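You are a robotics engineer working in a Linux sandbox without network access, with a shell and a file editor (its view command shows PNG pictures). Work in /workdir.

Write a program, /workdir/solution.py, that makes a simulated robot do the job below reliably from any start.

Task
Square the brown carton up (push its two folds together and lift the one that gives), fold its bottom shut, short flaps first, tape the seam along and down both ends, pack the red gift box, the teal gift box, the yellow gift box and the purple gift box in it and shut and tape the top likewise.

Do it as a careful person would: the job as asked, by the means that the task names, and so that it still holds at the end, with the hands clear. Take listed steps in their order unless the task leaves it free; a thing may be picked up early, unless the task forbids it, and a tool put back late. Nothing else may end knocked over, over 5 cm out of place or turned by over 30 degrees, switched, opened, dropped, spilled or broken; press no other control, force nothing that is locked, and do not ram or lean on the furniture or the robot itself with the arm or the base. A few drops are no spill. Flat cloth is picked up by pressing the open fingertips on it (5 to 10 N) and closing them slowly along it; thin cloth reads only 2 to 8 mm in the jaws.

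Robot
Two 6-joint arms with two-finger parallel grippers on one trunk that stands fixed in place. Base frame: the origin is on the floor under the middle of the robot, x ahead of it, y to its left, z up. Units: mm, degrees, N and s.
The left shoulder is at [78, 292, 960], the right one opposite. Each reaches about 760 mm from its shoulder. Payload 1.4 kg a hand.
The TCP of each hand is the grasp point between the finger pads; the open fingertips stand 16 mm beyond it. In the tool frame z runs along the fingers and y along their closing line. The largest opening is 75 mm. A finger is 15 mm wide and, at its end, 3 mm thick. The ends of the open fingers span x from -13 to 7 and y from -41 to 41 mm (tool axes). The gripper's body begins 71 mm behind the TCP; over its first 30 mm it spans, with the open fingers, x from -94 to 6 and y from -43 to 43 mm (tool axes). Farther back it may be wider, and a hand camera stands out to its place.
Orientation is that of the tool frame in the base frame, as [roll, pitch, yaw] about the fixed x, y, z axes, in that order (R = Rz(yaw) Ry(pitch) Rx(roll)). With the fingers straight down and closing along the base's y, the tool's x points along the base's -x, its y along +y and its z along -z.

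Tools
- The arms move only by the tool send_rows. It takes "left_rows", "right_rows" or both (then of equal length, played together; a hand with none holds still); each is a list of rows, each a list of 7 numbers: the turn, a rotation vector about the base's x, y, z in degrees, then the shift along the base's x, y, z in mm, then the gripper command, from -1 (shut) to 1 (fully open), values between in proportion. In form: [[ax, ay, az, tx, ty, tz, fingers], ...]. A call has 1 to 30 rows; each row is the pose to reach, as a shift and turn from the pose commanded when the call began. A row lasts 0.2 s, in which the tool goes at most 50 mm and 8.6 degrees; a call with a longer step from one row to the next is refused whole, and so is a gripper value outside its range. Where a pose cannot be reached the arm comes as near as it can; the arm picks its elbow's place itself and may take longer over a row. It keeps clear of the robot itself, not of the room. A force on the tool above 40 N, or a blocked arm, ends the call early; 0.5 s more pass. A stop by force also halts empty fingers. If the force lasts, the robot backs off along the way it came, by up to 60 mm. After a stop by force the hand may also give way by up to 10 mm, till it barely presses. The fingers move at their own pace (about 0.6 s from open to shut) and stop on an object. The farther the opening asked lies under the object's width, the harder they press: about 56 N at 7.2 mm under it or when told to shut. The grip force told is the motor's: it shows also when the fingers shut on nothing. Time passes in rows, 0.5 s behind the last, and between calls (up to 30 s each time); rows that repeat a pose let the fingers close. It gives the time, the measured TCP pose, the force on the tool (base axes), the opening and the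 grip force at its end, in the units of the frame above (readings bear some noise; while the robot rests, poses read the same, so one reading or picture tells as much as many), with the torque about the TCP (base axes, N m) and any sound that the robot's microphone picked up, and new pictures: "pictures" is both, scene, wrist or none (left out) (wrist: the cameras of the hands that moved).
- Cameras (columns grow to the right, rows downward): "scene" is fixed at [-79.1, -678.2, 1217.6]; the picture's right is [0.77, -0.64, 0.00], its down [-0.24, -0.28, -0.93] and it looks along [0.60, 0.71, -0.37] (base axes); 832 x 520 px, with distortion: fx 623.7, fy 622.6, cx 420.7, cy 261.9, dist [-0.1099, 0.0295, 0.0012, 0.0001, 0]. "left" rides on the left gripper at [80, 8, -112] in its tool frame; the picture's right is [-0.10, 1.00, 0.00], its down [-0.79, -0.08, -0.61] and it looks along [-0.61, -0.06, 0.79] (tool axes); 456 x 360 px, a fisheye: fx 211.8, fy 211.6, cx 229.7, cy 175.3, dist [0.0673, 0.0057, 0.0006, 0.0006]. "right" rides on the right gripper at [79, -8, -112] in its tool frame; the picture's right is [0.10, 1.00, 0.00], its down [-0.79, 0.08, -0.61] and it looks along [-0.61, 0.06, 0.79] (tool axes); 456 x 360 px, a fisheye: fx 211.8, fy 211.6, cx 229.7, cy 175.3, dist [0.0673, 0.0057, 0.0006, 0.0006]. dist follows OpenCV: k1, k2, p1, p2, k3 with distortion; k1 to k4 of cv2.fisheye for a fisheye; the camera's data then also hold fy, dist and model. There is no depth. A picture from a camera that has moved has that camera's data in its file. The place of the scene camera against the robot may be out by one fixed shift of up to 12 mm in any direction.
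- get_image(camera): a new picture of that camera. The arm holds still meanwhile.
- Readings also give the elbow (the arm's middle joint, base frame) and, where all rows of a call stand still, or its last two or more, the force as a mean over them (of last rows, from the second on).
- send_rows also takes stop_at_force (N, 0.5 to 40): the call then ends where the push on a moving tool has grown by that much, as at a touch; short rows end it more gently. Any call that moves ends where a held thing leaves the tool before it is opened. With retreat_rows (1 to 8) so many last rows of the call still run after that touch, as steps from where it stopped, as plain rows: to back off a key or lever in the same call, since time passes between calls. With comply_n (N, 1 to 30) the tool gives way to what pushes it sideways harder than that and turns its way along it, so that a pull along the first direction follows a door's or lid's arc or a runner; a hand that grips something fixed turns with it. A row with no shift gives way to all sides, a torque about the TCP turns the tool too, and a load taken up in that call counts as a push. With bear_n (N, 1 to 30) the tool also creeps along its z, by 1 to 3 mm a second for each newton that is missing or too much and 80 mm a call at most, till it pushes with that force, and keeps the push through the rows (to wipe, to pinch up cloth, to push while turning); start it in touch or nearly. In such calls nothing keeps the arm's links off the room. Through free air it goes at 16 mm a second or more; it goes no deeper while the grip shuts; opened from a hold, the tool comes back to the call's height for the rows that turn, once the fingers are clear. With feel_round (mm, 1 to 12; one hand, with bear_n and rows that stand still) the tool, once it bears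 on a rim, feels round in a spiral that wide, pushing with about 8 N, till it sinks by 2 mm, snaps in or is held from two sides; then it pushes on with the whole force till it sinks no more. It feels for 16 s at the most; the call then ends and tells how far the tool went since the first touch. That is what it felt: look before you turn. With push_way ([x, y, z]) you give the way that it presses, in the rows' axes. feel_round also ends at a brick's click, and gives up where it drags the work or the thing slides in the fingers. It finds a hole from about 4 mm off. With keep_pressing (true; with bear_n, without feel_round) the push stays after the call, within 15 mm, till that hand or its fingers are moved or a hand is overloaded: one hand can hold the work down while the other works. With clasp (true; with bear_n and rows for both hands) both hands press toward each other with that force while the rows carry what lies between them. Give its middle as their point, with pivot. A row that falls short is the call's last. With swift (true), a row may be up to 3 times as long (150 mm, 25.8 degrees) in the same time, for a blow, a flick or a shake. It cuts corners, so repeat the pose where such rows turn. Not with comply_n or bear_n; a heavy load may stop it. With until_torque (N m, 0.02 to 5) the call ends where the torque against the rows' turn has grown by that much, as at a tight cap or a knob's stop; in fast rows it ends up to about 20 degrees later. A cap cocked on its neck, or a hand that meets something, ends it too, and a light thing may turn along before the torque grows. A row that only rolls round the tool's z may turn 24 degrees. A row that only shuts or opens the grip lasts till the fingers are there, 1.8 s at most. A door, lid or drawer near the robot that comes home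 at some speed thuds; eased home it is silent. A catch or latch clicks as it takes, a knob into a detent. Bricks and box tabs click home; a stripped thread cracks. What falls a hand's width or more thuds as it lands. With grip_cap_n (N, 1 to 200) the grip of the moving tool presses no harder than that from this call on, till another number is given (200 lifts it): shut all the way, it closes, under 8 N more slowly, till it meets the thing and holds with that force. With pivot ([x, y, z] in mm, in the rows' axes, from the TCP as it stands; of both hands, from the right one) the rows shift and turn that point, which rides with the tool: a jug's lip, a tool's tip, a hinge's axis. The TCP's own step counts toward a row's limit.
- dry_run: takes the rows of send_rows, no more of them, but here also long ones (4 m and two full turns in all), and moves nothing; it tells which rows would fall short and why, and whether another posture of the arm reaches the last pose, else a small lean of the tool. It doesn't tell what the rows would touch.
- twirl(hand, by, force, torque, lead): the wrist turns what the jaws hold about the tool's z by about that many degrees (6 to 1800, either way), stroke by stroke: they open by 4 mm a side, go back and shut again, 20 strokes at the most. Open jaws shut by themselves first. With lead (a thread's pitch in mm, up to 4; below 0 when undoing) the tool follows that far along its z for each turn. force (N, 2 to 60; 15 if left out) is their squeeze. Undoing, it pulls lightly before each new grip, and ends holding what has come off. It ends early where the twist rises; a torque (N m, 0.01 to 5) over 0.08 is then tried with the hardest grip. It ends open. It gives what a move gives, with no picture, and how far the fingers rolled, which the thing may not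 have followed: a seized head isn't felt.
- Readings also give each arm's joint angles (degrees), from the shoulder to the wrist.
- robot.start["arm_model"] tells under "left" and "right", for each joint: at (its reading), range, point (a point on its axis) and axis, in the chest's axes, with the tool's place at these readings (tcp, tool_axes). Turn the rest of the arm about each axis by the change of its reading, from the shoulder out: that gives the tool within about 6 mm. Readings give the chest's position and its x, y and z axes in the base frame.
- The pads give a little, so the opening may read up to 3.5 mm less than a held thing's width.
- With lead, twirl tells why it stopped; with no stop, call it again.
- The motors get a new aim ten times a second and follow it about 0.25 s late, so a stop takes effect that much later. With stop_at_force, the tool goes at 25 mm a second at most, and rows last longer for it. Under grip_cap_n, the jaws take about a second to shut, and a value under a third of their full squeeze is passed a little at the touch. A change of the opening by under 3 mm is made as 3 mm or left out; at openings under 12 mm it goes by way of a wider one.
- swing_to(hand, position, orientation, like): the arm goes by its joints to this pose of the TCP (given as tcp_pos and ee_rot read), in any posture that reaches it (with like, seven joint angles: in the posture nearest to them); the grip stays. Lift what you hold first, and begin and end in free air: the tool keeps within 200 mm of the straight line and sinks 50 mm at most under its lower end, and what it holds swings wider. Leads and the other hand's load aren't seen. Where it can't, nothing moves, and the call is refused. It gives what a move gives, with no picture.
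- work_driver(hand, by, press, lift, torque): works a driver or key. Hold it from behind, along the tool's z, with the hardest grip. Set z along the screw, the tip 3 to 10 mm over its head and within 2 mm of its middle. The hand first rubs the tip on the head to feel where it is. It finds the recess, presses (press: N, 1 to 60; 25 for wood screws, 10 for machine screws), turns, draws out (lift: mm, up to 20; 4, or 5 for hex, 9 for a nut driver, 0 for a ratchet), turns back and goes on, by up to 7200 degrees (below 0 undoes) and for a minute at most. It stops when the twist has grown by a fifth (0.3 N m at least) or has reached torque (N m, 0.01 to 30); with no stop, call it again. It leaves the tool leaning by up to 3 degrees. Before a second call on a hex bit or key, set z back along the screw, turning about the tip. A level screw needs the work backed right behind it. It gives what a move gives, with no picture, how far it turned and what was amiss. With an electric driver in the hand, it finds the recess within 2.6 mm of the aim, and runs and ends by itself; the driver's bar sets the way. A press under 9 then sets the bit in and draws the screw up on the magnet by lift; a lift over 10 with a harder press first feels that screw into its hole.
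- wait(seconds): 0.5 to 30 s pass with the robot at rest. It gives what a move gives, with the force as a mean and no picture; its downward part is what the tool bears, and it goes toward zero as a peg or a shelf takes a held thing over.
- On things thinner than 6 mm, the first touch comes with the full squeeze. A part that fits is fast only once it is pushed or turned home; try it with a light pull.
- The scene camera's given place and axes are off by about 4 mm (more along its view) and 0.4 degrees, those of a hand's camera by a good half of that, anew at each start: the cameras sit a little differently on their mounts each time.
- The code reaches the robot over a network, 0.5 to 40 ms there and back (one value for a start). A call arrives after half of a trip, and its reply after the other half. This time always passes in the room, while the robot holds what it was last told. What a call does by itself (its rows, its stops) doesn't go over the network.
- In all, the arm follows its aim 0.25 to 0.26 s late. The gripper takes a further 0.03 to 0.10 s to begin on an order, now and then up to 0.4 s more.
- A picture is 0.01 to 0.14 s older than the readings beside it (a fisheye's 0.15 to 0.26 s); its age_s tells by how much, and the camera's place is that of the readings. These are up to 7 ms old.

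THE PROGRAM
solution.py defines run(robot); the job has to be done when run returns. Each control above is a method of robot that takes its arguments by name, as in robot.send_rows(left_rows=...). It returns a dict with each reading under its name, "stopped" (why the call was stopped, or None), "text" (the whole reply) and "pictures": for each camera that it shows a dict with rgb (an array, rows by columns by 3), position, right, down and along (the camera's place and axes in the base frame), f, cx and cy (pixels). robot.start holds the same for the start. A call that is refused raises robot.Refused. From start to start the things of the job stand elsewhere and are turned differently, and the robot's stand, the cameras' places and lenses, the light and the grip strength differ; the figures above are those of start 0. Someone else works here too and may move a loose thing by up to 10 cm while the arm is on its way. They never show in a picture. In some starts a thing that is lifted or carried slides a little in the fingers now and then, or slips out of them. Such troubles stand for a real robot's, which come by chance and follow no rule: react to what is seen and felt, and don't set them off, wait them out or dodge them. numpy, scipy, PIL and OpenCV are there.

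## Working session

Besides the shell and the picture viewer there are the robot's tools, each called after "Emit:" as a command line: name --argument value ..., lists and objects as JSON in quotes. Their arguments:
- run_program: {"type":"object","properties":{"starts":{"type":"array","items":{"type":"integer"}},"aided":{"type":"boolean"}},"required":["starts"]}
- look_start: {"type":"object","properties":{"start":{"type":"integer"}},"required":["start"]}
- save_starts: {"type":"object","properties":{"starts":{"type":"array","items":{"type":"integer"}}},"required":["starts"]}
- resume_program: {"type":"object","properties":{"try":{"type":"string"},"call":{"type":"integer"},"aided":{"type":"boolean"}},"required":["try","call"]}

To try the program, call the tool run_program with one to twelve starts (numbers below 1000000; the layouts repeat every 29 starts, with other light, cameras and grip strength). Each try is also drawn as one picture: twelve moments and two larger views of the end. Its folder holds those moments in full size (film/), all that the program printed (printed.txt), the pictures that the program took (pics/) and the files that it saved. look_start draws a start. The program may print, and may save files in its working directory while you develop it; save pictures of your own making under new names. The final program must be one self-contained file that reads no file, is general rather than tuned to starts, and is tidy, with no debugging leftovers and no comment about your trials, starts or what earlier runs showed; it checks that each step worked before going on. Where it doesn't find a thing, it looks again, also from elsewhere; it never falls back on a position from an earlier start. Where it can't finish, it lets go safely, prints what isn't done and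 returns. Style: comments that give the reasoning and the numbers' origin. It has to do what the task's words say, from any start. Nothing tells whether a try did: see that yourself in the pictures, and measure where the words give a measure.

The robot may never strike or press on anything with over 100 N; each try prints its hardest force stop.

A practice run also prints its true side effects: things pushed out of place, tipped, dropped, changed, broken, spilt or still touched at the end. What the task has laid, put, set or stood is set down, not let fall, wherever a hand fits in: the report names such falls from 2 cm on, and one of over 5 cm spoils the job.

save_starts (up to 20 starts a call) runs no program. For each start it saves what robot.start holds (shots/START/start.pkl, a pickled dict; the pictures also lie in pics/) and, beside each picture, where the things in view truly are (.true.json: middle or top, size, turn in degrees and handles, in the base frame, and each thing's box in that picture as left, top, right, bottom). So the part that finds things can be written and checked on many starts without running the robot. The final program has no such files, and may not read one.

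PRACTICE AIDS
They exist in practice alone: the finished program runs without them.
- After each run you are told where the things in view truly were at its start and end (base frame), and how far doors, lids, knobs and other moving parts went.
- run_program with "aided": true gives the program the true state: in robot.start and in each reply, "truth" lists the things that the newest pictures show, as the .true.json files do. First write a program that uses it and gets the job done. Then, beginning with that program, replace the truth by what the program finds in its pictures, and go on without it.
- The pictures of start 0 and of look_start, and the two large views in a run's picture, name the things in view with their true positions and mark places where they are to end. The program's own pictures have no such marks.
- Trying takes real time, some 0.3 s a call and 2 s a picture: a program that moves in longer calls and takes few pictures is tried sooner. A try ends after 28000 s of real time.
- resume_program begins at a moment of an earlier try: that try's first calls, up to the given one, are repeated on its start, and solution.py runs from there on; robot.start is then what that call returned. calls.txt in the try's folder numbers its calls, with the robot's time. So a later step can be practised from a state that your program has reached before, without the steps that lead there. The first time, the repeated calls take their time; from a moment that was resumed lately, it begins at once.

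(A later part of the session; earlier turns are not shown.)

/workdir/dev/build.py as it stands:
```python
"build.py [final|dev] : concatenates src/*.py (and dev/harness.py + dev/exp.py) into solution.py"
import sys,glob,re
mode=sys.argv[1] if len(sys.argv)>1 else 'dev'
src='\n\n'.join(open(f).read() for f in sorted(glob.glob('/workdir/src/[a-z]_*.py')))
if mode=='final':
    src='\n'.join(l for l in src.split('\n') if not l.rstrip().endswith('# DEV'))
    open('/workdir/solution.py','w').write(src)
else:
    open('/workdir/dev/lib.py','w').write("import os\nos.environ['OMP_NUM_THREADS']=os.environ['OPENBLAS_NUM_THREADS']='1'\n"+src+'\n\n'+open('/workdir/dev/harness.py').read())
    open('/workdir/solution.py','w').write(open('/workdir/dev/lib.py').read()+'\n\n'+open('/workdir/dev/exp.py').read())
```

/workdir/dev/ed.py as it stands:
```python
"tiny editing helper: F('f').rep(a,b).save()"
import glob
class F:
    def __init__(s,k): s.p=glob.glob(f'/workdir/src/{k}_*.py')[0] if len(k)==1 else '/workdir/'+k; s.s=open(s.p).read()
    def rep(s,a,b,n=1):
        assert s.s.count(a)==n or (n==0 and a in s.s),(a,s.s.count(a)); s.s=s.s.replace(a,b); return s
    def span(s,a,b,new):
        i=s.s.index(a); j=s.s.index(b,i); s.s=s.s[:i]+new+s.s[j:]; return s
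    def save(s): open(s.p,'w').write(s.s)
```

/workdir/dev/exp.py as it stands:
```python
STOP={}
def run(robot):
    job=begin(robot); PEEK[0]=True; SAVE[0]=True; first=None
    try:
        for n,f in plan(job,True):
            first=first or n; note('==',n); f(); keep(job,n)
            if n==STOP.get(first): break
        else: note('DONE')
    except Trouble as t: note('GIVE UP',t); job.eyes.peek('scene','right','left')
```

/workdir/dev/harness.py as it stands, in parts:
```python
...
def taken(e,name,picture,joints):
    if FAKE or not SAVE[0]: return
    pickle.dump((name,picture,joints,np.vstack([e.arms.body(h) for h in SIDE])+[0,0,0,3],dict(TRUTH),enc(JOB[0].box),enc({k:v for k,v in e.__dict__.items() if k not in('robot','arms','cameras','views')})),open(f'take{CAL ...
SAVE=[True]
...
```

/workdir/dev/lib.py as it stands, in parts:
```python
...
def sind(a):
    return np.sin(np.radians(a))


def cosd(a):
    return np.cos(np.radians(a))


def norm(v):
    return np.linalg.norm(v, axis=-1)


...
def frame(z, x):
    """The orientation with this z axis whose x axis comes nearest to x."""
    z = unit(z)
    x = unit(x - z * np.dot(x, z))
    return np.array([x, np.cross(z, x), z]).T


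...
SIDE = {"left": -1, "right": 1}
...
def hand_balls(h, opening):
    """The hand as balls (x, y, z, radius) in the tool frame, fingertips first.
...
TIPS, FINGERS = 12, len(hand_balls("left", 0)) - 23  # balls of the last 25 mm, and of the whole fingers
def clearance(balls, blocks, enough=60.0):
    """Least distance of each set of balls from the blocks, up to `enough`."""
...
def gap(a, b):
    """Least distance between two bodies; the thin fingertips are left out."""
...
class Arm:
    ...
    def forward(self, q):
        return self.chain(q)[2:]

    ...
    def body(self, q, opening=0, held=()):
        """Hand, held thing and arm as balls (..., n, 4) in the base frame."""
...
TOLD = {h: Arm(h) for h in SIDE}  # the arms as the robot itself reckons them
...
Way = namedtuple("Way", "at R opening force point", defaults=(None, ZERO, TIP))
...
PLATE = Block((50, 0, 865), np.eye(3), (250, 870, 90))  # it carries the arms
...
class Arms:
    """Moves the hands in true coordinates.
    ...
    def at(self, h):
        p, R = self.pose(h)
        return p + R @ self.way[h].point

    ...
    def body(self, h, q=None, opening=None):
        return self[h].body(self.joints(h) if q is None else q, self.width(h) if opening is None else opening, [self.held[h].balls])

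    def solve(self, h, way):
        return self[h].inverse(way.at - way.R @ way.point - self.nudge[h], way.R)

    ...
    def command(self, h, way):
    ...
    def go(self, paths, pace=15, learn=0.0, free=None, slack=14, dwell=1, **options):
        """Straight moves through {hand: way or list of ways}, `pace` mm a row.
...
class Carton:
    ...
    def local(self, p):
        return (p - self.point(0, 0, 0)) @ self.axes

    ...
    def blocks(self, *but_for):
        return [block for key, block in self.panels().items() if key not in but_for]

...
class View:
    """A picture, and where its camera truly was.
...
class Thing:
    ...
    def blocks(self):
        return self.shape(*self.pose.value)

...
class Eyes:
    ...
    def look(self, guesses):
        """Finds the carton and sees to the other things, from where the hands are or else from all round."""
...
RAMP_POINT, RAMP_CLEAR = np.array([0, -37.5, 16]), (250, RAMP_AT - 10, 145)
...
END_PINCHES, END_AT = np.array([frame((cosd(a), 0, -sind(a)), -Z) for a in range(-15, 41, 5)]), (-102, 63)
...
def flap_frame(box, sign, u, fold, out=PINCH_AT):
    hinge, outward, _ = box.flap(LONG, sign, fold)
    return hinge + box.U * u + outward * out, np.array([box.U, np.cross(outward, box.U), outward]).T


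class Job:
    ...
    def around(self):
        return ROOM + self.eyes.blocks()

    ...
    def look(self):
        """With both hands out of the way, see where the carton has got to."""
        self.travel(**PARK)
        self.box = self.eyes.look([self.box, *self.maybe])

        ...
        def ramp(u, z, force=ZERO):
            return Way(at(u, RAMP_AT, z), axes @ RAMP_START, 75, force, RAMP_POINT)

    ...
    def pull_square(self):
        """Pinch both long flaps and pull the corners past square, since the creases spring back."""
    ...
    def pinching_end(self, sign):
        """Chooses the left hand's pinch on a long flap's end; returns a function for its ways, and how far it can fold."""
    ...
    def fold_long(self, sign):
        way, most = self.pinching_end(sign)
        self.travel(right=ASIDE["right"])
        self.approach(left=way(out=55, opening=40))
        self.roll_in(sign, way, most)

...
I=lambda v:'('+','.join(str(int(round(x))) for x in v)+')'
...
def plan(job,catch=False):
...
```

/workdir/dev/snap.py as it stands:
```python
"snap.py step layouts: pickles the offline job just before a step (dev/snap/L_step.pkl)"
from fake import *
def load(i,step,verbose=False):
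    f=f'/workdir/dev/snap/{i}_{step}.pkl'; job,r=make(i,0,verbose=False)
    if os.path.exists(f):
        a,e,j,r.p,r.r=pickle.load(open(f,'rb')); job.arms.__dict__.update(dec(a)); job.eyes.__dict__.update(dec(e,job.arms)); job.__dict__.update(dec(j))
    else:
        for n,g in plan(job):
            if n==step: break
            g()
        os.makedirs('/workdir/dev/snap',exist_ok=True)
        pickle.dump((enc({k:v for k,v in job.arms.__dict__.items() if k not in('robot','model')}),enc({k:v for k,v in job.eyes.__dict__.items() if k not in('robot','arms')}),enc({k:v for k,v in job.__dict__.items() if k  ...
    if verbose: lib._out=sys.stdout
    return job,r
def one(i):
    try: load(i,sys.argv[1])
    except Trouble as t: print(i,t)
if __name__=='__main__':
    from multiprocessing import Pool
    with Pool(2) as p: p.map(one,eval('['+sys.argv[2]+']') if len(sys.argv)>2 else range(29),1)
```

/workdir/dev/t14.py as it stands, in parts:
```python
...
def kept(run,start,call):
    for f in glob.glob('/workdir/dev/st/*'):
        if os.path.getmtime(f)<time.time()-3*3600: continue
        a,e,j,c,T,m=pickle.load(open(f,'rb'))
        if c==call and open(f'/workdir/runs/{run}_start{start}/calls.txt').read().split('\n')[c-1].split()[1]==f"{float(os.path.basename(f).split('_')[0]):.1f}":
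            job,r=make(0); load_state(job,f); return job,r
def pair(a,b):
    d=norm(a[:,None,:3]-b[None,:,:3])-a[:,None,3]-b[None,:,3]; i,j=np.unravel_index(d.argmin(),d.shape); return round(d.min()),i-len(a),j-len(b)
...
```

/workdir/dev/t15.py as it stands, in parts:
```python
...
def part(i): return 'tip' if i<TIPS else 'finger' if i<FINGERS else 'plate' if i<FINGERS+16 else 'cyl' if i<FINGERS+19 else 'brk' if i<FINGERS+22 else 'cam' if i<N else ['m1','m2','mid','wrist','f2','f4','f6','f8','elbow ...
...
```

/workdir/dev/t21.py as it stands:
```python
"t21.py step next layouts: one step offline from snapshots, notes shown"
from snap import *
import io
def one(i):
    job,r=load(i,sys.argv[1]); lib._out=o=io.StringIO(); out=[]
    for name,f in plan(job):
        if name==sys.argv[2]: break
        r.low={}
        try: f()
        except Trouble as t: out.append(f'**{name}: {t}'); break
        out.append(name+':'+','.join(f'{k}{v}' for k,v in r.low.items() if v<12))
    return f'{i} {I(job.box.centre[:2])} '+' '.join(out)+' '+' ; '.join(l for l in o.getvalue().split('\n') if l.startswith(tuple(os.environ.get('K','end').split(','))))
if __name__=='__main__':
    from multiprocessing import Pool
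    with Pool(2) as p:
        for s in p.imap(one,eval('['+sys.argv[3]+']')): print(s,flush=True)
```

```bash
cd /workdir/dev; cat > t24.py <<'E'
from snap import *
for i in eval('['+sys.argv[1]+']'):
    job,r=load(i,'long'); job.fold_long(1); job.look()
    way,most=job.pinching_end(-1); a=job.arms
    for nm,w in [('app',way(out=55,opening=40)),('app+20',way(out=55,opening=40)._replace(at=way(out=55).at+20*Z)),('40',way(out=40,opening=40)),('0',way(opening=40)),('36',way(36,opening=4)),('most',way(most,opening=4)),('off',way(.6*most,45,26))]:
        q,m=a.solve('left',w); b=a.body('left',q,w.opening); d=[clearance(b[k:k+1],[PLATE]) for k in range(len(b))]; k=int(np.argmin(d))
        print(i,nm,I(q),round(m),'plate',round(d[k]),k-len(b),I(b[k]),'others',round(clearance(b,[x for x in job.around() if x is not PLATE]+job.box.blocks())))
E
python3 t24.py 3,6,24
```

```text
3 app (69,4,138,-40,116,6) 37 plate -10 -13 (182,1,917,20) others 38
3 app+20 (69,1,135,-35,116,6) 40 plate 8 -13 (182,1,937,20) others 39
3 40 (68,7,135,-40,115,6) 40 plate -1 -13 (193,-10,917,20) others 26
3 0 (65,14,126,-39,112,5) 49 plate 28 -13 (222,-37,917,20) others 17
3 36 (53,15,135,-51,94,38) 39 plate 26 -13 (221,-38,912,20) others 26
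3 most (44,31,139,-77,82,75) 13 plate 23 -13 (218,-41,910,20) others 10
3 off (52,9,147,-58,92,46) 28 plate -8 -13 (187,-8,912,20) others 37
6 app (67,0,143,-41,109,5) 31 plate -4 -13 (189,23,917,20) others 38
6 app+20 (67,-4,140,-36,109,5) 34 plate 10 -13 (189,23,937,20) others 39
6 40 (66,3,140,-41,108,4) 34 plate 5 -13 (199,12,917,20) others 26
6 0 (64,11,131,-40,106,4) 43 plate 32 -13 (226,-17,917,20) others 17
6 36 (51,13,137,-51,87,37) 37 plate 30 -13 (225,-19,912,20) others 26
6 most (42,31,140,-77,74,74) 11 plate 26 -13 (221,-22,910,20) others 10
6 off (48,8,149,-59,83,45) 25 plate -1 -13 (194,14,912,20) others 37
24 app (70,5,137,-41,111,5) 38 plate -8 -13 (185,-8,917,20) others 38
24 app+20 (70,2,134,-35,111,5) 40 plate 9 -13 (185,-8,937,20) others 39
24 40 (69,8,134,-40,110,5) 41 plate 1 -13 (195,-19,917,20) others 26
24 0 (67,16,125,-39,108,4) 50 plate 27 -13 (221,-49,917,20) others 17
24 36 (54,17,131,-50,90,37) 39 plate 25 -13 (220,-50,912,20) others 26
24 most (46,35,135,-77,78,79) 11 plate 21 -13 (216,-54,910,20) others 6
24 off (52,13,144,-59,86,48) 29 plate -6 -13 (189,-17,911,20) others 36
```

```bash
cd /workdir/dev; python3 - <<'E'
from ed import F
F('f').rep("""        place = lambda fold, out: flap_frame(box, sign, END_AT[0] - out, fold, END_AT[1])
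""","""        place = lambda fold, out: flap_frame(box, sign, END_AT[0] - out, fold, END_AT[1] + 0.45 * out)  # aslant: the camera hangs low over the plate
""").save()
E
cd ..; python3 dev/build.py; cd dev; python3 t24.py 3 ; K=end,travel timeout 560 python3 t21.py long tape 3,6,24
```

```text
3 app (69,1,135,-33,116,6) 40 plate 12 -13 (182,1,942,20) others 40
3 app+20 (69,-2,132,-28,116,6) 43 plate 32 -13 (182,1,962,20) others 47
3 40 (68,4,133,-35,115,6) 42 plate 11 -13 (193,-10,935,20) others 27
3 0 (65,14,126,-39,112,5) 49 plate 28 -13 (222,-37,917,20) others 17
3 36 (53,15,135,-51,94,38) 39 plate 26 -13 (221,-38,912,20) others 26
3 most (44,31,139,-77,82,75) 13 plate 23 -13 (218,-41,910,20) others 10
3 off (49,6,146,-54,89,46) 29 plate 7 -13 (197,2,926,20) others 34
3 (445,-144) long:mr11,cr10,ml5,cl5,ol1-7 long2:mr11,cr10,ol7,ml5,cl5 end 1 2.0 12.1 78.0 15.0 ; travel {'right': (534, 21)} ; travel {'left': (583, 32)} ; travel {'left': (714, 19), 'right': (536, 20)} ; end -1 5.1 9.0 74.0 10.0 ; travel {'right': (526, 36)} ; travel {'left': (717, 6)} ; travel {'left': (772, 16), 'right': (526, 54)}
6 (436,-145) long:mr8,cr8,ml6,cl6,ol1-6 long2:mr8,cr8,ml6,cl6 end 1 2.2 10.5 78.0 15.0 ; travel {'right': (505, 44)} ; travel {'left': (583, 33)} ; travel {'left': (698, 21), 'right': (505, 26)} ; end -1 6.1 7.1 74.0 10.0 ; travel {'right': (505, 41)} ; travel {'left': (688, 9)} ; travel {'right': (525, 15), 'left': (752, 25)}
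24 (433,-182) long:mr2,cr2,ml6,cl6,ol1-7 long2:mr2,cr2,ol10,ml6,cl6 end 1 2.1 11.4 78.0 15.0 ; travel {'right': (474, 22)} ; travel {'left': (585, 33)} ; travel {'left': (687, 21), 'right': (472, 27)} ; end -1 4.4 7.2 78.0 10.0 ; travel {'right': (484, 19)} ; travel {'left': (706, 7)} ; travel {'left': (765, 14), 'right': (472, 54)}
```

```bash
cd /workdir; dev/s.sh 085 | cut -c1-400; ls runs | tail -20; cat dev/l.sh dev/g.sh dev/s.sh
```

```text
116: [top: something is in the left hand's way] [toplong: something is in the left hand's way] [toplong: something is in the left hand's way] [toplong: something is in the left hand's way] [toplong: something is in the right hand's way] [toplong: something is in the left hand's way] GIVE UP too many tries
127: [long: a move was cut short: stopped in row 5 (le] [long: something is in the right hand's way] [long: something is in the right hand's way] [long: something is in the right hand's way] [long: something is in the right hand's way] GIVE UP too many tries
128: [square: a move was cut short: left hand out of rea] [long: a move was cut short: left hand out of rea] [long: a move was cut short: left hand out of rea] [long: a move was cut short: left hand out of rea] [long: a move was cut short: left hand out of rea] [long: a move was cut short: left hand out of rea] GIVE UP too many tries
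131: [long: something is in the left hand's way] [long: something is in the right hand's way] [long: something is in the right hand's way] [long: something is in the right hand's way] [long: something is in the left hand's way] GIVE UP too many tries
133: [long: a move was cut short: stopped in row 4 (le] [long: something is in the right hand's way] [long: something is in the right hand's way] GIVE UP too many tries
134: [long: a move was cut short: stopped in row 6 (le] [long: something is in the left hand's way] [long: a move was cut short: stopped in row 5 (le] [long: a move was cut short: stopped in row 5 (le] [long: something is in the left hand's way] GIVE UP too many tries
138: [long: something is in the right hand's way] [long: a move was cut short: left hand out of rea] [long: a move was cut short: left hand out of rea] [long: a move was cut short: left hand out of rea] GIVE UP too many tries
082_start130
082_start133
082_start134
082_start135
082_start137
082_start138
082_start143
083_start0
084_start0
085_start116
085_start127
085_start128
085_start131
085_start133
085_start134
085_start138
086_start127
087_start116
088_start0
089_start116
#!/bin/sh
# l.sh RUN START step : the log of the first occurrence of a step, compact
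awk -v s="== $3" '$0==s{n++} n==1&&/KEPT/{exit} n==1' /workdir/runs/$1_start$2/say.txt | grep -v "^search\|locate\|^check\|^travel\|^choose\|^LOOK\|err " | sed 's/ [prty](-\?[0-9]*,-\?[0-9]*,-[0-9]*)-\?[0-9]\+\/[0-9]*//g; s/ [LR][BT]F=[89][0-9]//g;s/ RW=\(9[0-2]\|8[89]\)//; s/ o0//g; s/ t90//' | awk '/^     /{printf " | %s", $0; next} {printf "\n%s", $0}' | sed 's/  */ /g' | cut -c1-${4:-170}
#!/bin/sh
# g.sh RUN START from-pattern [lines] [width]
sed -n "/$3/,\$p" /workdir/runs/$1_start$2/say.txt | grep -v "^search\|locate\|^check\|^travel\|^grip\|^choose\|err " | sed 's/ [prty](-\?[0-9]*,-\?[0-9]*,-[0-9]*)-\?[0-9]\+\/[0-9]*//g; s/ [LR]BF=[89][0-9]//g;s/ [BF]BF=90//g; s/ t90//; s/ RW=\(9[0-2]\|8[89]\)//; s/ o0//g' | awk '/^     /{printf " | %s", $0; next} {printf "\n%s", $0}' | sed 's/  */ /g' | cut -c1-${5:-150} | head -${4:-40}
#!/bin/sh
# s.sh RUN : one line a start
for d in /workdir/runs/$1_*; do echo "${d##*start}: $(awk '/^== /{s=$2} /^TROUBLE/{printf "[%s: %s] ", s, substr($0,9,42)} /^DONE|^GIVE/{printf "%s", $0}' $d/say.txt)"; done
```

```bash
cd /workdir; grep -n "^==\|LOOK\|widest\|^lie\|TROUBLE\|CUT\|ledge\|   err" runs/085_start128/say.txt | head -50 | cut -c1-220
```

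```text
1:== survey
104:=== KEPT survey at call 81
105:== open
106:lie 6001.6 263.0 [ 460. -170.  -92.]
125:LOOK 90 [ 456.6 -170.6  -92.5    2.1    0.     0.     0.     0. ] lying
126:   err [-2.1  1.5  0.2] -0.1 corner 2.0
137:lie 344.8 263.0 [ 460. -170.  -92.]
156:LOOK 91 [ 462.8 -172.8  -92.4    2.1    0.     0.     0.     0. ] lying
157:   err [-1.9  1.3  0.2] -0.1 corner 2.0
212:lie 333.0 263.0 [ 460. -170.  -92.]
231:LOOK 91 [ 459.1 -172.3  -92.2    2.1    0.     0.     0.     0. ] lying
232:   err [-1.8  1.8  0.2] -0.2 corner 2.0
244:widest 34
260:ledge -0.1
281:LOOK 80 [ 461.3 -173.   -92.1   12.2    0.     0.     0.     0. ] lying
282:   err [-0.9 -0.2 -0.7] -0.3 corner 12.5
289:=== KEPT open at call 187
290:== open2
291:lie 347.0 263.0 [ 460. -170.  -92.]
293:widest 105
305:ledge 0.8
327:LOOK 80 [ 467.2 -163.5  -88.8   11.5   -3.9    7.9   -0.6   -0.9] lying
328:   err [-0.2  1.5 -1. ] -0.3 corner 12.1
335:=== KEPT open2 at call 210
336:== open2
337:lie 705.1 263.0 [ 460. -170.  -92.]
355:LOOK 85 [ 463.6 -174.2  -92.5    2.1    0.     0.     0.     0. ] lying
356:   err [-1.2 -0.1 -1.3] -0.2 corner 2.9
362:lie 401.4 263.0 [ 460. -170.  -92.]
380:LOOK 87 [ 459.7 -169.4  -92.6    2.1    0.     0.     0.     0. ] lying
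381:   err [-1.2  2.7 -0.8] -0.3 corner 2.7
436:lie 257.6 257.6 [ 459.7 -169.4  -92.6]
438:widest 34
453:ledge -0.5
474:LOOK 79 [ 461.5 -170.9  -92.7   12.9    0.     0.     0.     0. ] lying
475:   err [-1.  -0.4 -0.8] -0.6 corner 13.1
531:=== KEPT open2 at call 334
532:== open2
533:lie 264.3 263.0 [ 460. -170.  -92.]
535:widest 103
546:ledge -1.6
568:LOOK 80 [ 464.1 -169.   -92.5   53.7    1.9    3.8   -1.2   -0.4] lying
569:   err [-0.9  0.1 -0. ] -0.5 corner 53.9
576:=== KEPT open2 at call 356
577:== stand
605:LOOK 86 [ 439.  -226.8  -51.5   54.5    3.8    3.7   -1.2    5.2] up
606:   err [-1.  -0.8  1.1] -0.3 corner 54.8
613:=== KEPT stand at call 376
614:== square
618:CUT left hand out of reach, approached as far as the arm can row 22 (row 22: the arm would meet the other arm; short by 18.0 mm and 3.0 degrees)
```

```bash
cd /workdir; sed -n '290,328p;577,640p' runs/085_start128/say.txt | grep -v "^search\|locate\|^check" | cut -c1-230; ls runs/085_start128 | head -70 | tr '\n' ' '
```

```text
== open2
lie 347.0 263.0 [ 460. -170.  -92.]
choose left 10.1 -1.8 [[0.03 0.96 -0.28] [0.53 -0.26 -0.81]]
widest 105
travel {'right': (633, 21), 'left': (611, 14)}
188 349s l(-57,35,98) e(-2,1,2) F(0,0,-1) o0 r(199,43,15) e(0,-1,2) F(0,0,0) o75  
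sight [3.8 1.  0.7] [-0.1 -2.4 -0.6] 83 134
191 350s l(-55,19,94) e(0,5,-1) F(0,-1,-1) o0 r(203,24,13) e(4,0,-1) F(0,0,0) o75  
192 351s l(-57,13,96) e(-1,-1,0) F(0,-1,-1) o0 r(200,22,14) e(1,-2,1) F(0,0,0) o75  
193 352s r(197,22,15) e(-1,-2,2) F(0,1,0) o75  
194 353s l(-55,-8,99) e(1,3,-2) F(0,-1,-1) o0 r(197,-2,11) e(-2,6,-3) F(0,-1,0) o75  
195 356s l(-57,-11,92) e(-2,-2,4) F(0,-1,0) o0 r(198,-18,14) e(-1,-2,0) F(0,-1,0) o75  
196 357s l(-51,-10,90) e(4,0,2) F(0,-1,0) o0 r(198,-18,14) e(-1,-2,0) F(0,-1,0) o75  
197 359s l(-54,-9,71) e(1,1,2) F(0,-1,-1) o0  
198 364s l(-52,-15,69) e(3,1,3) F(0,-10,-3) o0  
ledge 0.8
199 367s r(165,-18,20) e(-14,-2,7) F(-1,0,0) o75  
200 371s l(-54,-15,64) e(1,1,-2) F(0,-10,-1) o0 r(150,62,16) e(-5,2,3) F(0,1,0) o75  
201 375s r(-2,121,12) e(-2,-2,-1) F(0,1,0) o75  
202 385s  
      (470,-238,760)y-88 RW=12 t0
204 388s r(137,81,11) e(0,-1,-2) F(0,0,0) o75  
205 392s l(-57,128,103) e(-1,-6,-1) F(0,1,1) o0 r(174,125,23) e(-2,-4,0) F(1,2,0) o75  
travel {'left': (542, 23), 'right': (625, 19)}
206 397s l(-429,182,183) e(2,1,0) F(0,-1,0) o75 r(-92,180,169) e(0,-1,-1) F(0,1,0) o75  
LOOK 80 [ 467.2 -163.5  -88.8   11.5   -3.9    7.9   -0.6   -0.9] lying
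   err [-0.2  1.5 -1. ] -0.3 corner 12.1
== stand
spot [ 440. -205.  744.] 11.1
stand 12.0 2.8 -25 26 [[0.94 -0 0.34] [0 -1 0] [0.34 -0 -0.94]]
travel {'right': (640, 11)}
357 686s r(1,97,104) e(-1,0,3) F(2,-2,-6) o46  
sight [0.2 1.4 1.1] 72 63
359 687s r(2,83,103) e(0,1,1) F(1,-1,-2) o46  
360 689s r(19,61,59) e(0,0,-1) F(1,-1,-1) o46  
      (463,-214,804)y-92 RW=54 t0
362 692s r(21,90,52) e(2,3,-4) F(-1,-2,2) o3  
grip [3.3]
      (464,-209,810)y-95 BBF=-14 FTF=3 RW=43 t9
364 695s r(75,182,22) e(-4,-5,-1) F(-1,1,2) o3  
      (424,-247,864)y-76 BBF=-6 FTF=3 RW=45 t42
366 698s r(41,205,-22) e(2,-1,-3) F(1,0,1) o3  
      (404,-255,880)y-51 BBF=-3 FTF=2 RW=53 t71
368 700s r(-10,173,-79) e(7,7,2) F(1,-3,-2) o3  
      (444,-223,866)y-50 BBF=11 BTF=4 RBF=-4 RW=54 t90
370 702s r(-18,178,-89) e(5,9,-2) F(1,-2,-1) o44  
371 703s r(-21,224,-88) e(2,0,0) F(0,0,0) o44  
travel {'left': (79, 48), 'right': (649, 28)}
372 708s l(-469,133,74) e(-2,-1,-2) F(0,0,2) o75 r(-205,-83,78) e(2,1,2) F(-1,0,-1) o75  
LOOK 86 [ 439.  -226.8  -51.5   54.5    3.8    3.7   -1.2    5.2] up
   err [-1.  -0.8  1.1] -0.3 corner 54.8
376 710s  
=== KEPT stand at call 376
== square
both [9.43 0 0 34.66] 5.2 8.6 -40.0 70.0 [[-0.31 0.39 -0.87] [0.54 -0.68 -0.5]] [[-0.51 0.64 -0.57] [0.36 -0.45 -0.82]]
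travel {'right': (380, 15), 'left': (634, 7)}
377 718s l(-6,82,114) e(-9,19,5) F(4,-2,-2) o40 r(25,-63,110) e(-1,-1,1) F(0,0,0) o40  
CUT left hand out of reach, approached as far as the arm can row 22 (row 22: the arm would meet the other arm; short by 18.0 mm and 3.0 degrees)
378 718s l(-5,78,116) e(1,-2,2) F(0,0,0) o40 r(26,-63,110) e(0,0,0) F(0,0,0) o40  
379 719s l(-6,80,111) e(0,0,-3) F(-1,0,0) o40  
TROUBLE a move was cut short: left hand out of reach, approached as far as the arm can
      (440,-226,866)y-51 RW=55 t90
383 720s l(-6,80,111) e(0,0,0) F(0,0,0) o40 r(25,-63,110) e(0,0,0) F(0,0,0) o40  
384 721s l(-6,81,135) e(0,1,4) F(0,0,-1) o40  
385 722s r(25,-63,130) e(0,0,0) F(0,0,0) o40  
386 723s  
travel {'left': (521, 33), 'right': (345, 21)}
387 727s l(-476,136,77) e(-1,-1,0) F(0,0,0) o75 r(-208,-77,79) e(1,-2,3) F(0,0,-2) o75  
LOOK 87 [ 439.7 -225.7  -51.3   54.4    4.6    3.1   -1.2    6.2] up
   err [-0.3  0.3  1.1] -0.1 corner 54.8
FOUND yellow [380.6 102.6  -1.4 748.    0. ] 45 37
calls.txt film film.png look111.jpg look162.jpg look186.jpg look209.jpg look224.jpg look238.jpg look297.jpg look355.jpg look375.jpg look390.jpg look413.jpg look464.jpg look507.jpg look523.jpg look539.jpg look555.jpg look598.jpg look96.jpg miss.txt pics printed.txt say.txt sight150.jpg sight165.jpg sight190.jpg sight213.jpg sight227.jpg sight277.jpg sight337.jpg sight358.jpg sight394.jpg sight444.jpg sight84.jpg sight99.jpg solution.py state.pkl take10.pkl take109.pkl take110.pkl take111.pkl take113.pkl take114.pkl take115.pkl take117.pkl take119.pkl take12.pkl take121.pkl take124.pkl take126.pkl take128.pkl take130.pkl take132.pkl take134.pkl take136.pkl take138.pkl take141.pkl take143.pkl take145.pkl take147.pkl take149.pkl take15.pkl take150.pkl take160.pkl take161.pkl take162.pkl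 take164.pkl take165.pkl 
```

```bash
cd /workdir; for d in runs/080_* runs/082_* runs/085_*; do echo -n "${d##*runs/}:$(grep -c '^== open' $d/say.txt),$(grep -c '^== square' $d/say.txt) "; done; echo; cat dev/t14.py | head -30; grep -n "^37[5-9] \|^ *37[5-9]" runs/085_start128/calls.txt | cut -c1-300; sed -n '640,700p' runs/085_start128/say.txt | grep -v "^search\|locate\|^check" | cut -c1-230 | head -24
```

```text
080_start66:2,1 080_start67:2,1 080_start68:2,1 080_start69:2,1 080_start70:37,0 080_start71:2,1 082_start116:2,1 082_start120:2,1 082_start123:2,1 082_start127:2,1 082_start128:0,0 082_start130:2,1 082_start133:2,1 082_start134:2,1 082_start135:2,1 082_start137:2,1 082_start138:2,1 082_start143:2,1 085_start116:2,1 085_start127:2,1 085_start128:4,2 085_start131:2,1 085_start133:2,1 085_start134:2,1 085_start138:2,1 
from fake import *
import glob
lib._out=open('/dev/null','w')
def kept(run,start,call):
    for f in glob.glob('/workdir/dev/st/*'):
        if os.path.getmtime(f)<time.time()-3*3600: continue
        a,e,j,c,T,m=pickle.load(open(f,'rb'))
        if c==call and open(f'/workdir/runs/{run}_start{start}/calls.txt').read().split('\n')[c-1].split()[1]==f"{float(os.path.basename(f).split('_')[0]):.1f}":
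            job,r=make(0); load_state(job,f); return job,r
def pair(a,b):
    d=norm(a[:,None,:3]-b[None,:,:3])-a[:,None,3]-b[None,:,3]; i,j=np.unravel_index(d.argmin(),d.shape); return round(d.min()),i-len(a),j-len(b)
if __name__=='__main__':
  for s in 116,133,138:
    c=[int(l.split()[-1]) for l in open(f'/workdir/runs/082_start{s}/say.txt') if 'KEPT short' in l][-1]
    job,r=kept('082',s,c); A=job.arms; w=job.ramps()(SIDE,0,45,0)
    print(s,[A[h].offset.value for h in SIDE],[A[h].mounting.value for h in SIDE])
    print('  true',pair(*[A[h].body(A.solve(h,w[h])[0]) for h in SIDE]),'told',pair(*[TOLD[h].body(A.command(h,w[h])) for h in SIDE]),[A.command(h,w[h]) for h in SIDE])
375:375 708.5 s get_image
376:376 710.4 s wait
377:377 717.6 s send_rows
378:378 718.3 s swing_to
379:379 719.0 s swing_to
FOUND yellow [380.6 102.6  -1.4 748.    0. ] 45 37
391 730s  
=== KEPT square at call 391
== square
both [10.11 0 0 38.56] 4.5 8.5 -40.0 70.0 [[-0.31 0.39 -0.87] [0.54 -0.68 -0.5]] [[-0.54 0.68 -0.5] [0.31 -0.39 -0.87]]
travel {'right': (366, 15), 'left': (618, 8)}
392 737s l(3,67,109) e(-1,5,0) F(0,0,0) o40 r(24,-60,112) e(-2,2,3) F(0,0,-1) o40  
sight [-0.1  2.3  6.3] [ 1.3  0.5 -0.9] 87 137
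395 738s l(3,66,108) e(0,3,3) F(0,0,0) o40 r(26,-61,106) e(-1,2,1) F(0,0,0) o40  
396 739s l(3,62,106) e(-1,0,1) F(0,0,-1) o40 r(26,-63,104) e(0,0,-1) F(0,0,0) o40  
397 741s l(4,61,62) e(1,-1,1) F(2,0,-1) o40 r(26,-64,61) e(0,-2,0) F(0,0,0) o40  
398 744s l(4,61,58) e(1,-1,-3) F(0,0,0) o3 r(25,-64,61) e(-1,-1,0) F(0,0,0) o3  
grip [3.1 2.9]
      (440,-226,867)y-52 RW=55 t90
400 748s l(-95,68,59) e(3,2,-2) F(-4,1,1) o3 r(120,-37,61) e(0,1,0) F(2,-1,0) o3  
      (452,-215,867)y-49 RW=134 t90
402 749s l(-96,66,59) e(2,-1,-2) F(-6,3,0) o3 r(121,-37,61) e(1,1,0) F(5,-2,0) o3  
403 760s  
      (451,-216,866)y-49 RW=135 t90
405 762s l(-46,87,59) e(0,-2,-2) F(1,0,-1) o3 r(72,-61,60) e(5,0,-1) F(-1,0,0) o3  
406 763s l(-46,89,60) e(-1,-1,-1) F(1,0,-1) o3 r(69,-62,61) e(1,0,0) F(0,0,1) o3  
      (448,-214,868)y-50 RW=91 t90
408 764s l(-45,88,61) e(1,-2,0) F(1,0,0) o30 r(68,-61,60) e(0,1,-1) F(0,0,1) o30  
409 766s l(-46,89,104) e(0,-1,-5) F(-1,0,1) o30 r(66,-64,109) e(-2,-2,0) F(0,0,0) o30  
```

```bash
cd /workdir/dev; cat > t25.py <<'E'
from t14 import *
job,r=kept('085',128,376); A=job.arms; box=job.box
print([A[h].offset.value for h in SIDE],[A[h].mounting.value for h in SIDE])
def app(**g): raise KeyError(g)
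job.approach=app
try: job.pull_square()
except KeyError as e: w=e.args[0]
T=[A[h].body(A.solve(h,w[h])[0],40) for h in SIDE]; C=[TOLD[h].body(A.command(h,w[h]),40) for h in SIDE]
print('true',pair(*T),'told',pair(*C),[A.command(h,w[h]) for h in SIDE])
p=pair(*C); print(C[0][p[1]],C[1][p[2]])
for h,(p0,R0) in {h:TOLD[h].forward(A.command(h,w[h])) for h in SIDE}.items(): print(h,p0,R0.T.round(2).tolist())
E
python3 t25.py; cat exp_self.py | head -40
```

```text
[array([ 0.4,  0.2,  0.1,  6.8,  1.7, -1.2]), array([-0.1,  0.3, -0.1, -0.7,  0.6, -0.7])] [array([-1.8, -4.6, -5.7,  0.7, -1. ]), array([-0.7,  2.3, -1.5,  0.1, -1.1])]
true (35, np.int64(-12), np.int64(-12)) told (8, np.int64(-47), np.int64(-12)) [array([49.2, 40.5, 55.6, 15.3, 86.2,  1.3]), array([ 10.4,   6. ,  90.7,  65.8, 119.8,  57.5])]
[ 437.4 -196.9 1160.2   12.5] [ 442.4 -229.9 1204.7   35. ]
left [ 474.7 -199.1 1065.4] [[-0.26, 0.26, -0.93], [0.79, 0.61, -0.05], [0.56, -0.75, -0.36]]
right [ 410.  -287.2 1021. ] [[-0.51, 0.65, -0.56], [0.79, 0.62, -0.0], [0.35, -0.44, -0.83]]
def run(robot):
    job=begin(robot); A=job.arms; rng=np.random.default_rng(int(abs(robot.start['right_tcp_pos'][0])*10)); B=ROOM+UNSEEN; out=[]
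    A.travel({'left':ASIDE['left']._replace(opening=0),'right':PARK['right']._replace(opening=0)},B)
    def rand(h):
        while True:
            R=ORIENTATIONS[rng.integers(len(ORIENTATIONS))]; p=rng.uniform([330,-260,900],[560,-20,1060]); q,m=TOLD[h].inverse(p,R)
            if m>10 and clearance(TOLD[h].body(q),B)>30: return q
    for n in range(40):
        qr=rand('right')
        try: A.travel({'right':Way(*A['right'].forward(qr),0,point=ZERO)},B)
        except Trouble: continue
        qr=A.sent['right']; br=TOLD['right'].body(qr); a=A.sent['left']; k=0
        for _ in range(200):
            path=np.linspace(a,rand('left'),200); bl=TOLD['left'].body(path); g=gap(bl,br)
            if g.min()>-8 or g[0]<80 or clearance(bl,ROOM).min()<20: continue
            i,j=np.argmax(g<62),np.argmax(g<-8)
            qs=np.vstack([np.linspace(a,path[i],9)[1:],np.linspace(path[i],path[j],23)[1:]])
            (p0,R0),(p,R)=TOLD['left'].forward(a),TOLD['left'].forward(qs)
            try: r=robot.dry_run(left_rows=np.c_[rotvec(R@R0.T),p-p0,-np.ones(30)].tolist())
            except robot.Refused as e: note('refused',str(e)[:100]); continue
            out.append((qr,A.reading('right'),qs,r['text'])); k+=1
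            if k==12: break
        pickle.dump(out,open('self.pkl','wb'))
```

```bash
cd /workdir/dev; ls ../runs/083_start0 ../runs/084_start0 | tr '\n' ' '; grep -l "self.pkl" *.py; cat t15.py | head -30
```

```text
../runs/083_start0: calls.txt film film.png pics printed.txt say.txt self.pkl solution.py  ../runs/084_start0: calls.txt film film.png pics printed.txt say.txt self.pkl solution.py exp_self.py
t15.py
t16.py
from fake import *
import re
D=pickle.load(open('/workdir/runs/083_start0/self.pkl','rb'))
N=len(hand_balls('left',0))
def part(i): return 'tip' if i<TIPS else 'finger' if i<FINGERS else 'plate' if i<FINGERS+16 else 'cyl' if i<FINGERS+19 else 'brk' if i<FINGERS+22 else 'cam' if i<N else ['m1','m2','mid','wrist','f2','f4','f6','f8','elbow','u1','u2'][i-N]
S=[]
for qr,rr,qs,t in D:
    m=re.search(r'row (\d+): the arm would meet the other arm; short by ([\d.]+) mm',t)
    if m and int(m[1])>2: S.append((qr,rr,qs[int(m[1])-2],qs[int(m[1])-1],int(m[1])))
if __name__=='__main__':
  print(len(D),len(S)); print(D[0][3][:700]); G={}
  for qr,rr,a,b,k in S:
    x,y=TOLD['left'].body(a),TOLD['right'].body(qr); d=norm(x[:,None,:3]-y[None,:,:3])-x[:,None,3]-y[None,:,3]; i,j=np.unravel_index(d.argmin(),d.shape)
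    G.setdefault(tuple(sorted((part(i),part(j)))),[]).append(round(d.min()))
  for k,v in sorted(G.items()): print(*k,sorted(v),end=' | ')
```

```bash
cd /workdir/dev; python3 t15.py | tail -1; python3 - <<'E'
import sys; sys.path.insert(0,'.')
from t15 import *
x=TOLD['left'].body(np.array([49.2, 40.5, 55.6, 15.3, 86.2,  1.3]),40); y=TOLD['right'].body(np.array([ 10.4,   6. ,  90.7,  65.8, 119.8,  57.5]),40)
d=norm(x[:,None,:3]-y[None,:,:3])-x[:,None,3]-y[None,:,3]
for k in np.argsort(d.ravel())[:8]:
    i,j=np.unravel_index(k,d.shape); print(part(i),part(j),round(d[i,j]))
E
```

```text
brk cyl [-4] | brk finger [-11, -3, -2] | brk m1 [-6] | brk plate [-6, -2] | brk tip [-6, -4] | cam cyl [-7, -6, -5, -4, -4, -2, -1, 1] | cam m1 [-8, -8, -7, -5, -5] | cam m2 [-4] | cam mid [-6] | cam tip [2] | cyl finger [1, 1, 4, 6, 9] | cyl m1 [-7, -3, -2, 1, 2, 3] | cyl plate [-5, -5, -4, -1, 6] | cyl tip [-21, -14, -6, -3, 1] | elbow m1 [1, 3] | elbow wrist [-8, -2] | f2 plate [4] | f4 plate [-3] | finger m1 [-4, -2, -2, -2, -1, -1, -1, 0, 0, 0, 0, 1, 1, 2, 2, 2, 3, 3, 3, 3, 4, 4, 4] | finger m2 [0, 1, 3, 4, 5, 6] | finger mid [-2, 2, 2, 4, 11] | finger plate [-9, -8, -7, -7, -7, -6, -5, -4, -3, -2] | finger tip [-9, -5] | finger wrist [3, 3, 4, 5] | m1 m1 [-6, -6, -5, -5, -5, -4, -4, -4, -4, -1, -1, 0, 0, 1, 1, 2] | m1 m2 [-6, -5, -4, -2, 0] | m1 mid [-8, -5, -4, -3, 1] | m1 plate [-7, -7, -7, -7, -7, -6, -6, -6, -6, -6, -5, -4, -4, -4, -4, -3, -3, -3, -2, -2, -1, -1, -1, -1, -1, -1, -1, 0, 0, 0, 0, 1, 1, 2, 2, 2, 3, 3, 3, 4, 4, 6] | m1 wrist [-8, -7, -4, -4, -3, -3, -2, -1, -1, -1, -1, -1, 1] | m2 plate [-6, -5, -5, -4, -2, -1, 3, 6] | m2 tip [-1] | mid plate [-17, -11, -7, -4, -2, -2, 3, 5, 6, 11] | mid tip [-9] | plate plate [-5, -4, -3, 3] | plate tip [-9] | plate wrist [-3,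 -2, -2, -1, 0, 2, 2, 3, 4] | finger m1 8
finger m2 12
plate m1 12
plate m2 13
finger m1 21
finger m2 22
plate m2 26
finger plate 26
```

```bash
cd /workdir; cp -r src dev/src_v6; cd dev; grep -n "\.body(" ../src/*.py | cut -c1-170; python3 - <<'E'
from ed import F
F('a').rep('''    def body(self, q, opening=0, held=()):
        """Hand, held thing and arm as balls (..., n, 4) in the base frame."""
''','''    def balls(self, q, opening=0, held=()):
        """Hand, held thing and arm as balls (..., n, 4) in the base frame."""
''').rep('''    def rank(self, stops''','''    def body(self, q, opening=0, held=()):
        """The balls twice: where they are, and where the robot, which keeps its arms apart, believes them to be.

        The second set is put 3 m up, where it can meet only the other arm's."""
        believed = TOLD[self.hand].balls(q - self.offset.value, opening)
        return np.concatenate([self.balls(q, opening, held), believed[..., FINGERS // 2:, :] + [0, 0, 3000, 0]], -2)

    def rank(self, stops''').save()
E
python3 - <<'E'
import sys; sys.path.insert(0,'/workdir/dev')
from lib import *
b=hand_balls('left',0); print(len(b),FINGERS,TIPS,b[FINGERS//2],(b[:,3]>=5).sum()); print(b[:FINGERS:2,[2,3]].T)
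E
```

```text
../src/a_geometry.py:279:        balls = np.stack([self.body(q[best], s.opening or opening) for s, (q, _) in zip(stops, solved)], 1)
../src/b_motion.py:61:        return self[h].body(self.joints(h) if q is None else q, self.width(h) if opening is None else opening, [self.held[h].balls])
../src/b_motion.py:190:        way, other = self.way[h], self.body(OTHER[h])
../src/b_motion.py:194:            balls = self.body(h, np.array(q))
../src/b_motion.py:205:            if min(clearance(self.body(h, q), blocks) for h, q in joints.items()) > 15:
../src/b_motion.py:227:            balls = self.body(h, q, opening)
../src/b_motion.py:247:        balls = self.body(h, q, opening)
../src/b_motion.py:261:                plan[h] = self.route(h, start[h], end[h], wide[h], blocks, self.body(OTHER[h], now[OTHER[h]]))
../src/b_motion.py:279:            apart = gap(*(self.body(h, t[:, :6] + self[h].offset.value, wide[h]) for h, t in both.items()))
../src/e_eyes.py:101:        return View(camera, picture, joints, np.vstack([arms.body(h) for h in SIDE]) + [0, 0, 0, 3])
../src/e_eyes.py:110:                if clearance(arms.body(h, q, 75), blocks) > 10:
../src/f_steps.py:239:        cost += shortfall(clearance(arm.body(reach((268, RAMP_AT, 0), RAMP_START)[0], 75)[:, TIPS:], self.around()[1:]), 14)
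../src/f_steps.py:315:            passing = np.concatenate([arms.body("right", arms.solve("right", lift(c))[0], 75) for c in np.linspace(widest / 2, widest, 4)])
../src/f_steps.py:587:        passing = np.concatenate([arms.body("left", arms.solve("left", pinch(fold))[0], opening) for fold, opening in ((0, 40), (LOCKING, 4))])
../src/f_steps.py:694:        room = lambda tilt: clearance(self.arms.body("right", self.arms.solve("right", self.gun(-ON_WALL - 5, -52, tilt))[0]), ROOM)
../src/f_steps.py:738:        passing = np.concatenate([arms.body("right", arms.solve("right", gun(*w))[0]) for w in along + down])
../src/f_steps.py:913:            cost[near] += shortfall(clearance(arms[h].body(q[near], 75)[:, TIPS:], blocks), 14) / 4
89 66 12 [  1.   5. -16.   5.] 67
[[ 13.   13.    4.    4.    4.    4.   -6.   -6.   -6.   -6.   -6.  -16.  -16.  -16.  -16.  -16.  -16.  -29.  -29.  -29.  -29.  -29.  -42.  -42.  -42.  -42.  -42.  -57.  -57.  -57.  -57.  -57.  -57. ]
 [  3.    3.    3.    3.    3.    3.    3.5   3.5   3.5   3.5   3.5   5.    5.    5.    5.    5.    5.    8.    8.    8.    8.    8.   11.   11.   11.   11.   11.   12.5  12.5  12.5  12.5  12.5  12.5]]
```

```bash
cd /workdir/dev; python3 - <<'E'
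from ed import F
F('a').rep('''        The second set is put 3 m up, where it can meet only the other arm's."""
        believed = TOLD[self.hand].balls(q - self.offset.value, opening)
        return np.concatenate([self.balls(q, opening, held), believed[..., FINGERS // 2:, :] + [0, 0, 3000, 0]], -2)
''','''        The second set is put ALOFT, where it can meet only the other arm's."""
        believed = TOLD[self.hand].balls(q - self.offset.value, opening)
        return np.concatenate([self.balls(q, opening, held), believed + [0, 0, ALOFT, 0]], -2)
''').rep('''DOWN = np.diag([-1.0, 1, -1])
''','''DOWN = np.diag([-1.0, 1, -1])
ALOFT = 2000
''').save()
F('e').rep('''        return View(camera, picture, joints, np.vstack([arms.body(h) for h in SIDE]) + [0, 0, 0, 3])
''','''        balls = np.vstack([arms.body(h) for h in SIDE])
        return View(camera, picture, joints, balls[balls[:, 2] < ALOFT] + [0, 0, 0, 3])
''').save()
F('f').rep("TRIES = 6","TRIES = 8").save()
E
sed -i 's/np.vstack(\[e.arms.body(h) for h in SIDE\])+\[0,0,0,3\]/(lambda b:b[b[:,2]<ALOFT])(np.vstack([e.arms.body(h) for h in SIDE]))+[0,0,0,3]/' harness.py; grep -n "body" fake.py | cut -c1-200; grep -n "2000" ../src/b_motion.py
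```

```text
45:    B={h:a.body(h) for h in SIDE}; r.mark('gap',gap(B['left'],B['right']))
11:        Block((400, 530, 1000), np.eye(3), (2000, 200, 2000))]  # the room's left wall
```

```bash
cd /workdir/dev; python3 - <<'E'
from ed import F
F('f').rep('''            return Way(at(*p), axes @ R, 75, force * (Z * cosd(corner) - U * sind(corner)), RAMP_POINT)
''','''            deeper = 7 * ajar * np.clip((70 - corner) / 30, 0, 1) * (U * cosd(corner) + Z * sind(corner))  # the carton may slide away a little
            return Way(at(*p) - deeper, axes @ R, 75, force * (Z * cosd(corner) - U * sind(corner)), RAMP_POINT)
''').rep("arms.go({\"right\": ramp(252, 0, -1.5 * Z - 4 * U)}, pace=4)","arms.go({\"right\": ramp(245, 0, -1.5 * Z) if ajar else ramp(252, 0, -1.5 * Z - 4 * U)}, pace=4)").save()
E
cd ..; python3 dev/build.py; cd dev; rm -rf snap/*; timeout 570 python3 all.py 3,6,12,24,11,1,15,20,21,0,2,4
```

```text
3 [957s cpu90] long:ol1-7
6 [933s cpu88] long:ol1-6
12 [962s cpu99] long:ol1-8
24 [982s cpu100] long:ol1-7
11 [923s cpu86] long:ol1-6
1 [931s cpu87] long:ol1-7 tape2:gap6
15 [958s cpu87] long:ol1-5 tape2:gap5
20 [959s cpu86] long:ol1-2 back:br-9
21 [973s cpu86] open2:mr-2
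0 [957s cpu89] long:ol1-5
```

```bash
cd /workdir/dev; sed -n 25,80p fake.py | cut -c1-220; (python3 snap.py tape2 1,15 ) 
```

```text
        for h in SIDE:   # pretend that the world pushes back exactly
            w=a.way[h]; q=TOLD[h].inverse(*s.p[h])[0]; q0,m=a.solve(h,w); lag=np.degrees(a.torque(h,q0,w.point,w.force)/STIFFNESS)
            tw=np.radians(lag)@a[h].jacobian(q0,ZERO); lag/=max(1,norm(tw[:3])*1000/MAX_LAG[0],np.degrees(norm(tw[3:]))/MAX_LAG[1]); p,R=TOLD[h].forward(q-lag)
            r[h+'_tcp_pos']=list(p); r[h+'_ee_rot']=list(Rotation.from_matrix(R).as_euler('xyz',degrees=True))
            if (left_rows,right_rows)[h=='right']: s.mark('m'+h[0],m); s.mark('c'+h[0],min((a.sent[h]-LOW).min(),(HIGH-a.sent[h]).min()))
        r['heard']='rip snap'; s.r=r; return r
    def gripped(s,h):
        f=sys._getframe()
        while f:
            if f.f_code.co_name in WIDTH: s.__dict__['w'+h]=WIDTH[f.f_code.co_name]; break
            f=f.f_back
        else:
            if not s.job.arms.held[h].width: s.__dict__['w'+h]=0
        return s.__dict__.get('w'+h,0)
    def wait(s,seconds): s.t+=seconds; s.r=dict(s.r,clock=s.t); return s.r
    def swing_to(s,**k): return s.r
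WIDTH={'roll_in':3.5,'stand_up':3.5,'pull_square':3.5,'pick':52,'grip_gun':22}
def watch(a):
    job=lib.JOB[0]; r=a.robot
    if not job or job.box is None: return
    B={h:a.body(h) for h in SIDE}; r.mark('gap',gap(B['left'],B['right']))
    for h,b in B.items():
        c=[clearance(b[FINGERS:],[k]) for k in job.around()]; r.mark('o'+h[0]+(str(np.argmin(c)) if min(c)<2 else ''),min(c))
        r.mark('b'+h[0],clearance(np.delete(b,np.s_[:FINGERS],0)[:23],job.box.blocks())) if job.box.upright else 0
class FakeEyes(Eyes):
    def __init__(s,robot,arms): s.robot,s.arms=robot,arms; s.places,s.boards,s.card,s.edge,s.missing={},{},[],None,set()
    def survey(s):
        L=LAY[s.layout]; s.arms.travel(PARK,ROOM+UNSEEN)
        s.places={n:Place(np.array([*g[:2],ON_BOARD]),g[2]) for n,g in L['gifts'].items()}
        s.boards={'gift':board_block('gift',*L['gb']),'tape':board_block('tape',*L['tb'])}; s.card=card_shape(*L['card']); s.edge=L['edge']
        s.places['gun']=Place(np.array([*L['gun'][:2],ON_BOARD]),L['gun'][2]); return Carton.lying(*L['flat'],FLAT)
    def look(s,g):
        b=g[0]; p=np.array(b.pose()); p[:3]+=s.rng.normal(0,1,3)*s.noise; return b.posed(*p)
    def sight(s,*a,**k): pass
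    def close_look(s,h,name,box): return s.places[name]
    def shows(s,*a): return True
    def sees_inside(s,*a): return True
    def bare_spots(s,*a): return 0
    def take(s,*a): pass
    def peek(s,*a): pass
def make(layout,seed=0,noise=(4,4,2),verbose=False):
    lib.Eyes=FakeEyes; r=F(); lib.JOB[0]=None; lib.Arms.log=watch
    job=Job(r); r.job=job; lib.JOB[0]=job; rng=np.random.default_rng(seed*100+layout); job.eyes.layout,job.eyes.rng,job.eyes.noise=layout,rng,np.array(noise)
    for h in SIDE:
        job.arms[h].offset.value[:]=np.clip(rng.normal(0,1,6),-1.5,1.5)*[.5,.5,.5,3.3,1.2,3.3]; job.arms.take_stock(h)
    if not verbose: lib._out=open('/dev/null','w')
    return job,r
```

```bash
cd /workdir/dev; cat > t26.py <<'E'
from snap import *
from t14 import pair
N=len(hand_balls('left',0))
for i in eval('['+sys.argv[2]+']'):
    job,r=load(i,sys.argv[1]); lib._out=open('/dev/null','w')
    def w(a):
        B=[a.body(h) for h in SIDE]; g=gap(*B)
        if g<16:
            f=sys._getframe()
            while f.f_code.co_name in('w','take','play','go','settle','travel','approach'): f=f.f_back
            p=pair(*B); print(i,f.f_code.co_name,f.f_lineno-f.f_code.co_firstlineno,round(g),B[0][p[1]],B[1][p[2]],[I(job.box.local(a.at(h))) for h in SIDE])
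    lib.Arms.log=w
    next(plan(job))[1]()
E
python3 t26.py tape2 1,15
```

```text
1 tape_on 47 9 [489.3 -10.5 958.2  11. ] [439.6 -34.4 970.   36. ] ['(-78,58,6)', '(-65,0,19)']
1 tape_on 47 9 [483.7   1.1 942.9  11. ] [437.1 -29.5 948.2  36. ] ['(-78,58,6)', '(-90,0,19)']
1 tape_off 4 10 [ 254.3  198.  1112.1   62. ] [ 203.1  119.2 1061.6   35. ] ['(-78,58,6)', '(-137,0,-10)']
1 tape_off 6 12 [472.5  24.2 912.2  11. ] [415.9   9.6 915.8  36. ] ['(-78,58,6)', '(-128,0,-12)']
1 tape_off 9 11 [471.6  22.9 912.2  11. ] [415.2  11.6 913.6  36. ] ['(-75,57,6)', '(-128,0,-14)']
1 tape_off 12 12 [471.6  22.9 912.2  11. ] [415.3  11.7 923.5  36. ] ['(-75,57,6)', '(-128,0,-32)']
1 tape_off 12 11 [471.6  22.9 912.2  11. ] [415.4  11.7 905.4  36. ] ['(-75,57,6)', '(-128,0,-50)']
1 cut 4 8 [477.2  11.3 927.5  11. ] [430.2 -15.6 933.7  36. ] ['(-75,57,6)', '(-131,0,-50)']
1 cut 11 6 [ 252.1  198.9 1115.4   62. ] [ 213.5  106.9 1090.3   35. ] ['(-76,58,20)', '(-166,0,-30)']
15 tape_on 47 5 [ 411.1   98.2 1063.7   39. ] [ 359.5   67.5 1042.5   20. ] ['(-78,58,6)', '(-90,0,19)']
15 cut 4 15 [ 410.5   97.2 1063.7   39. ] [ 375.2   37.8 1036.6   20. ] ['(-76,57,6)', '(-130,0,-50)']
15 cut 11 12 [ 372.   119.5 1092.7   39. ] [ 341.5  101.6 1031.5   20. ] ['(-76,58,20)', '(-166,0,-30)']
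```

```bash
cd /workdir; cp dev/exp_main.py dev/exp.py; python3 dev/build.py; tail -12 solution.py; df -h /workdir | tail -1; du -sh runs
```

```text
    open('miss.txt','a').write(f"{f.f_code.co_name}+{f.f_lineno-f.f_code.co_firstlineno} {h} {slack} {d:.1f}\n")


STOP={'top':'tape2'}
def run(robot):
    job=begin(robot); PEEK[0]=True; SAVE[0]=True; first=None
    try:
        for n,f in plan(job,True):
            first=first or n; note('==',n); f(); keep(job,n)
            if n==STOP.get(first): break
        else: note('DONE')
    except Trouble as t: note('GIVE UP',t); job.eyes.peek('scene','right','left')
/dev/vda        252G  8.3G   73G  11% /
6.1G	runs
```

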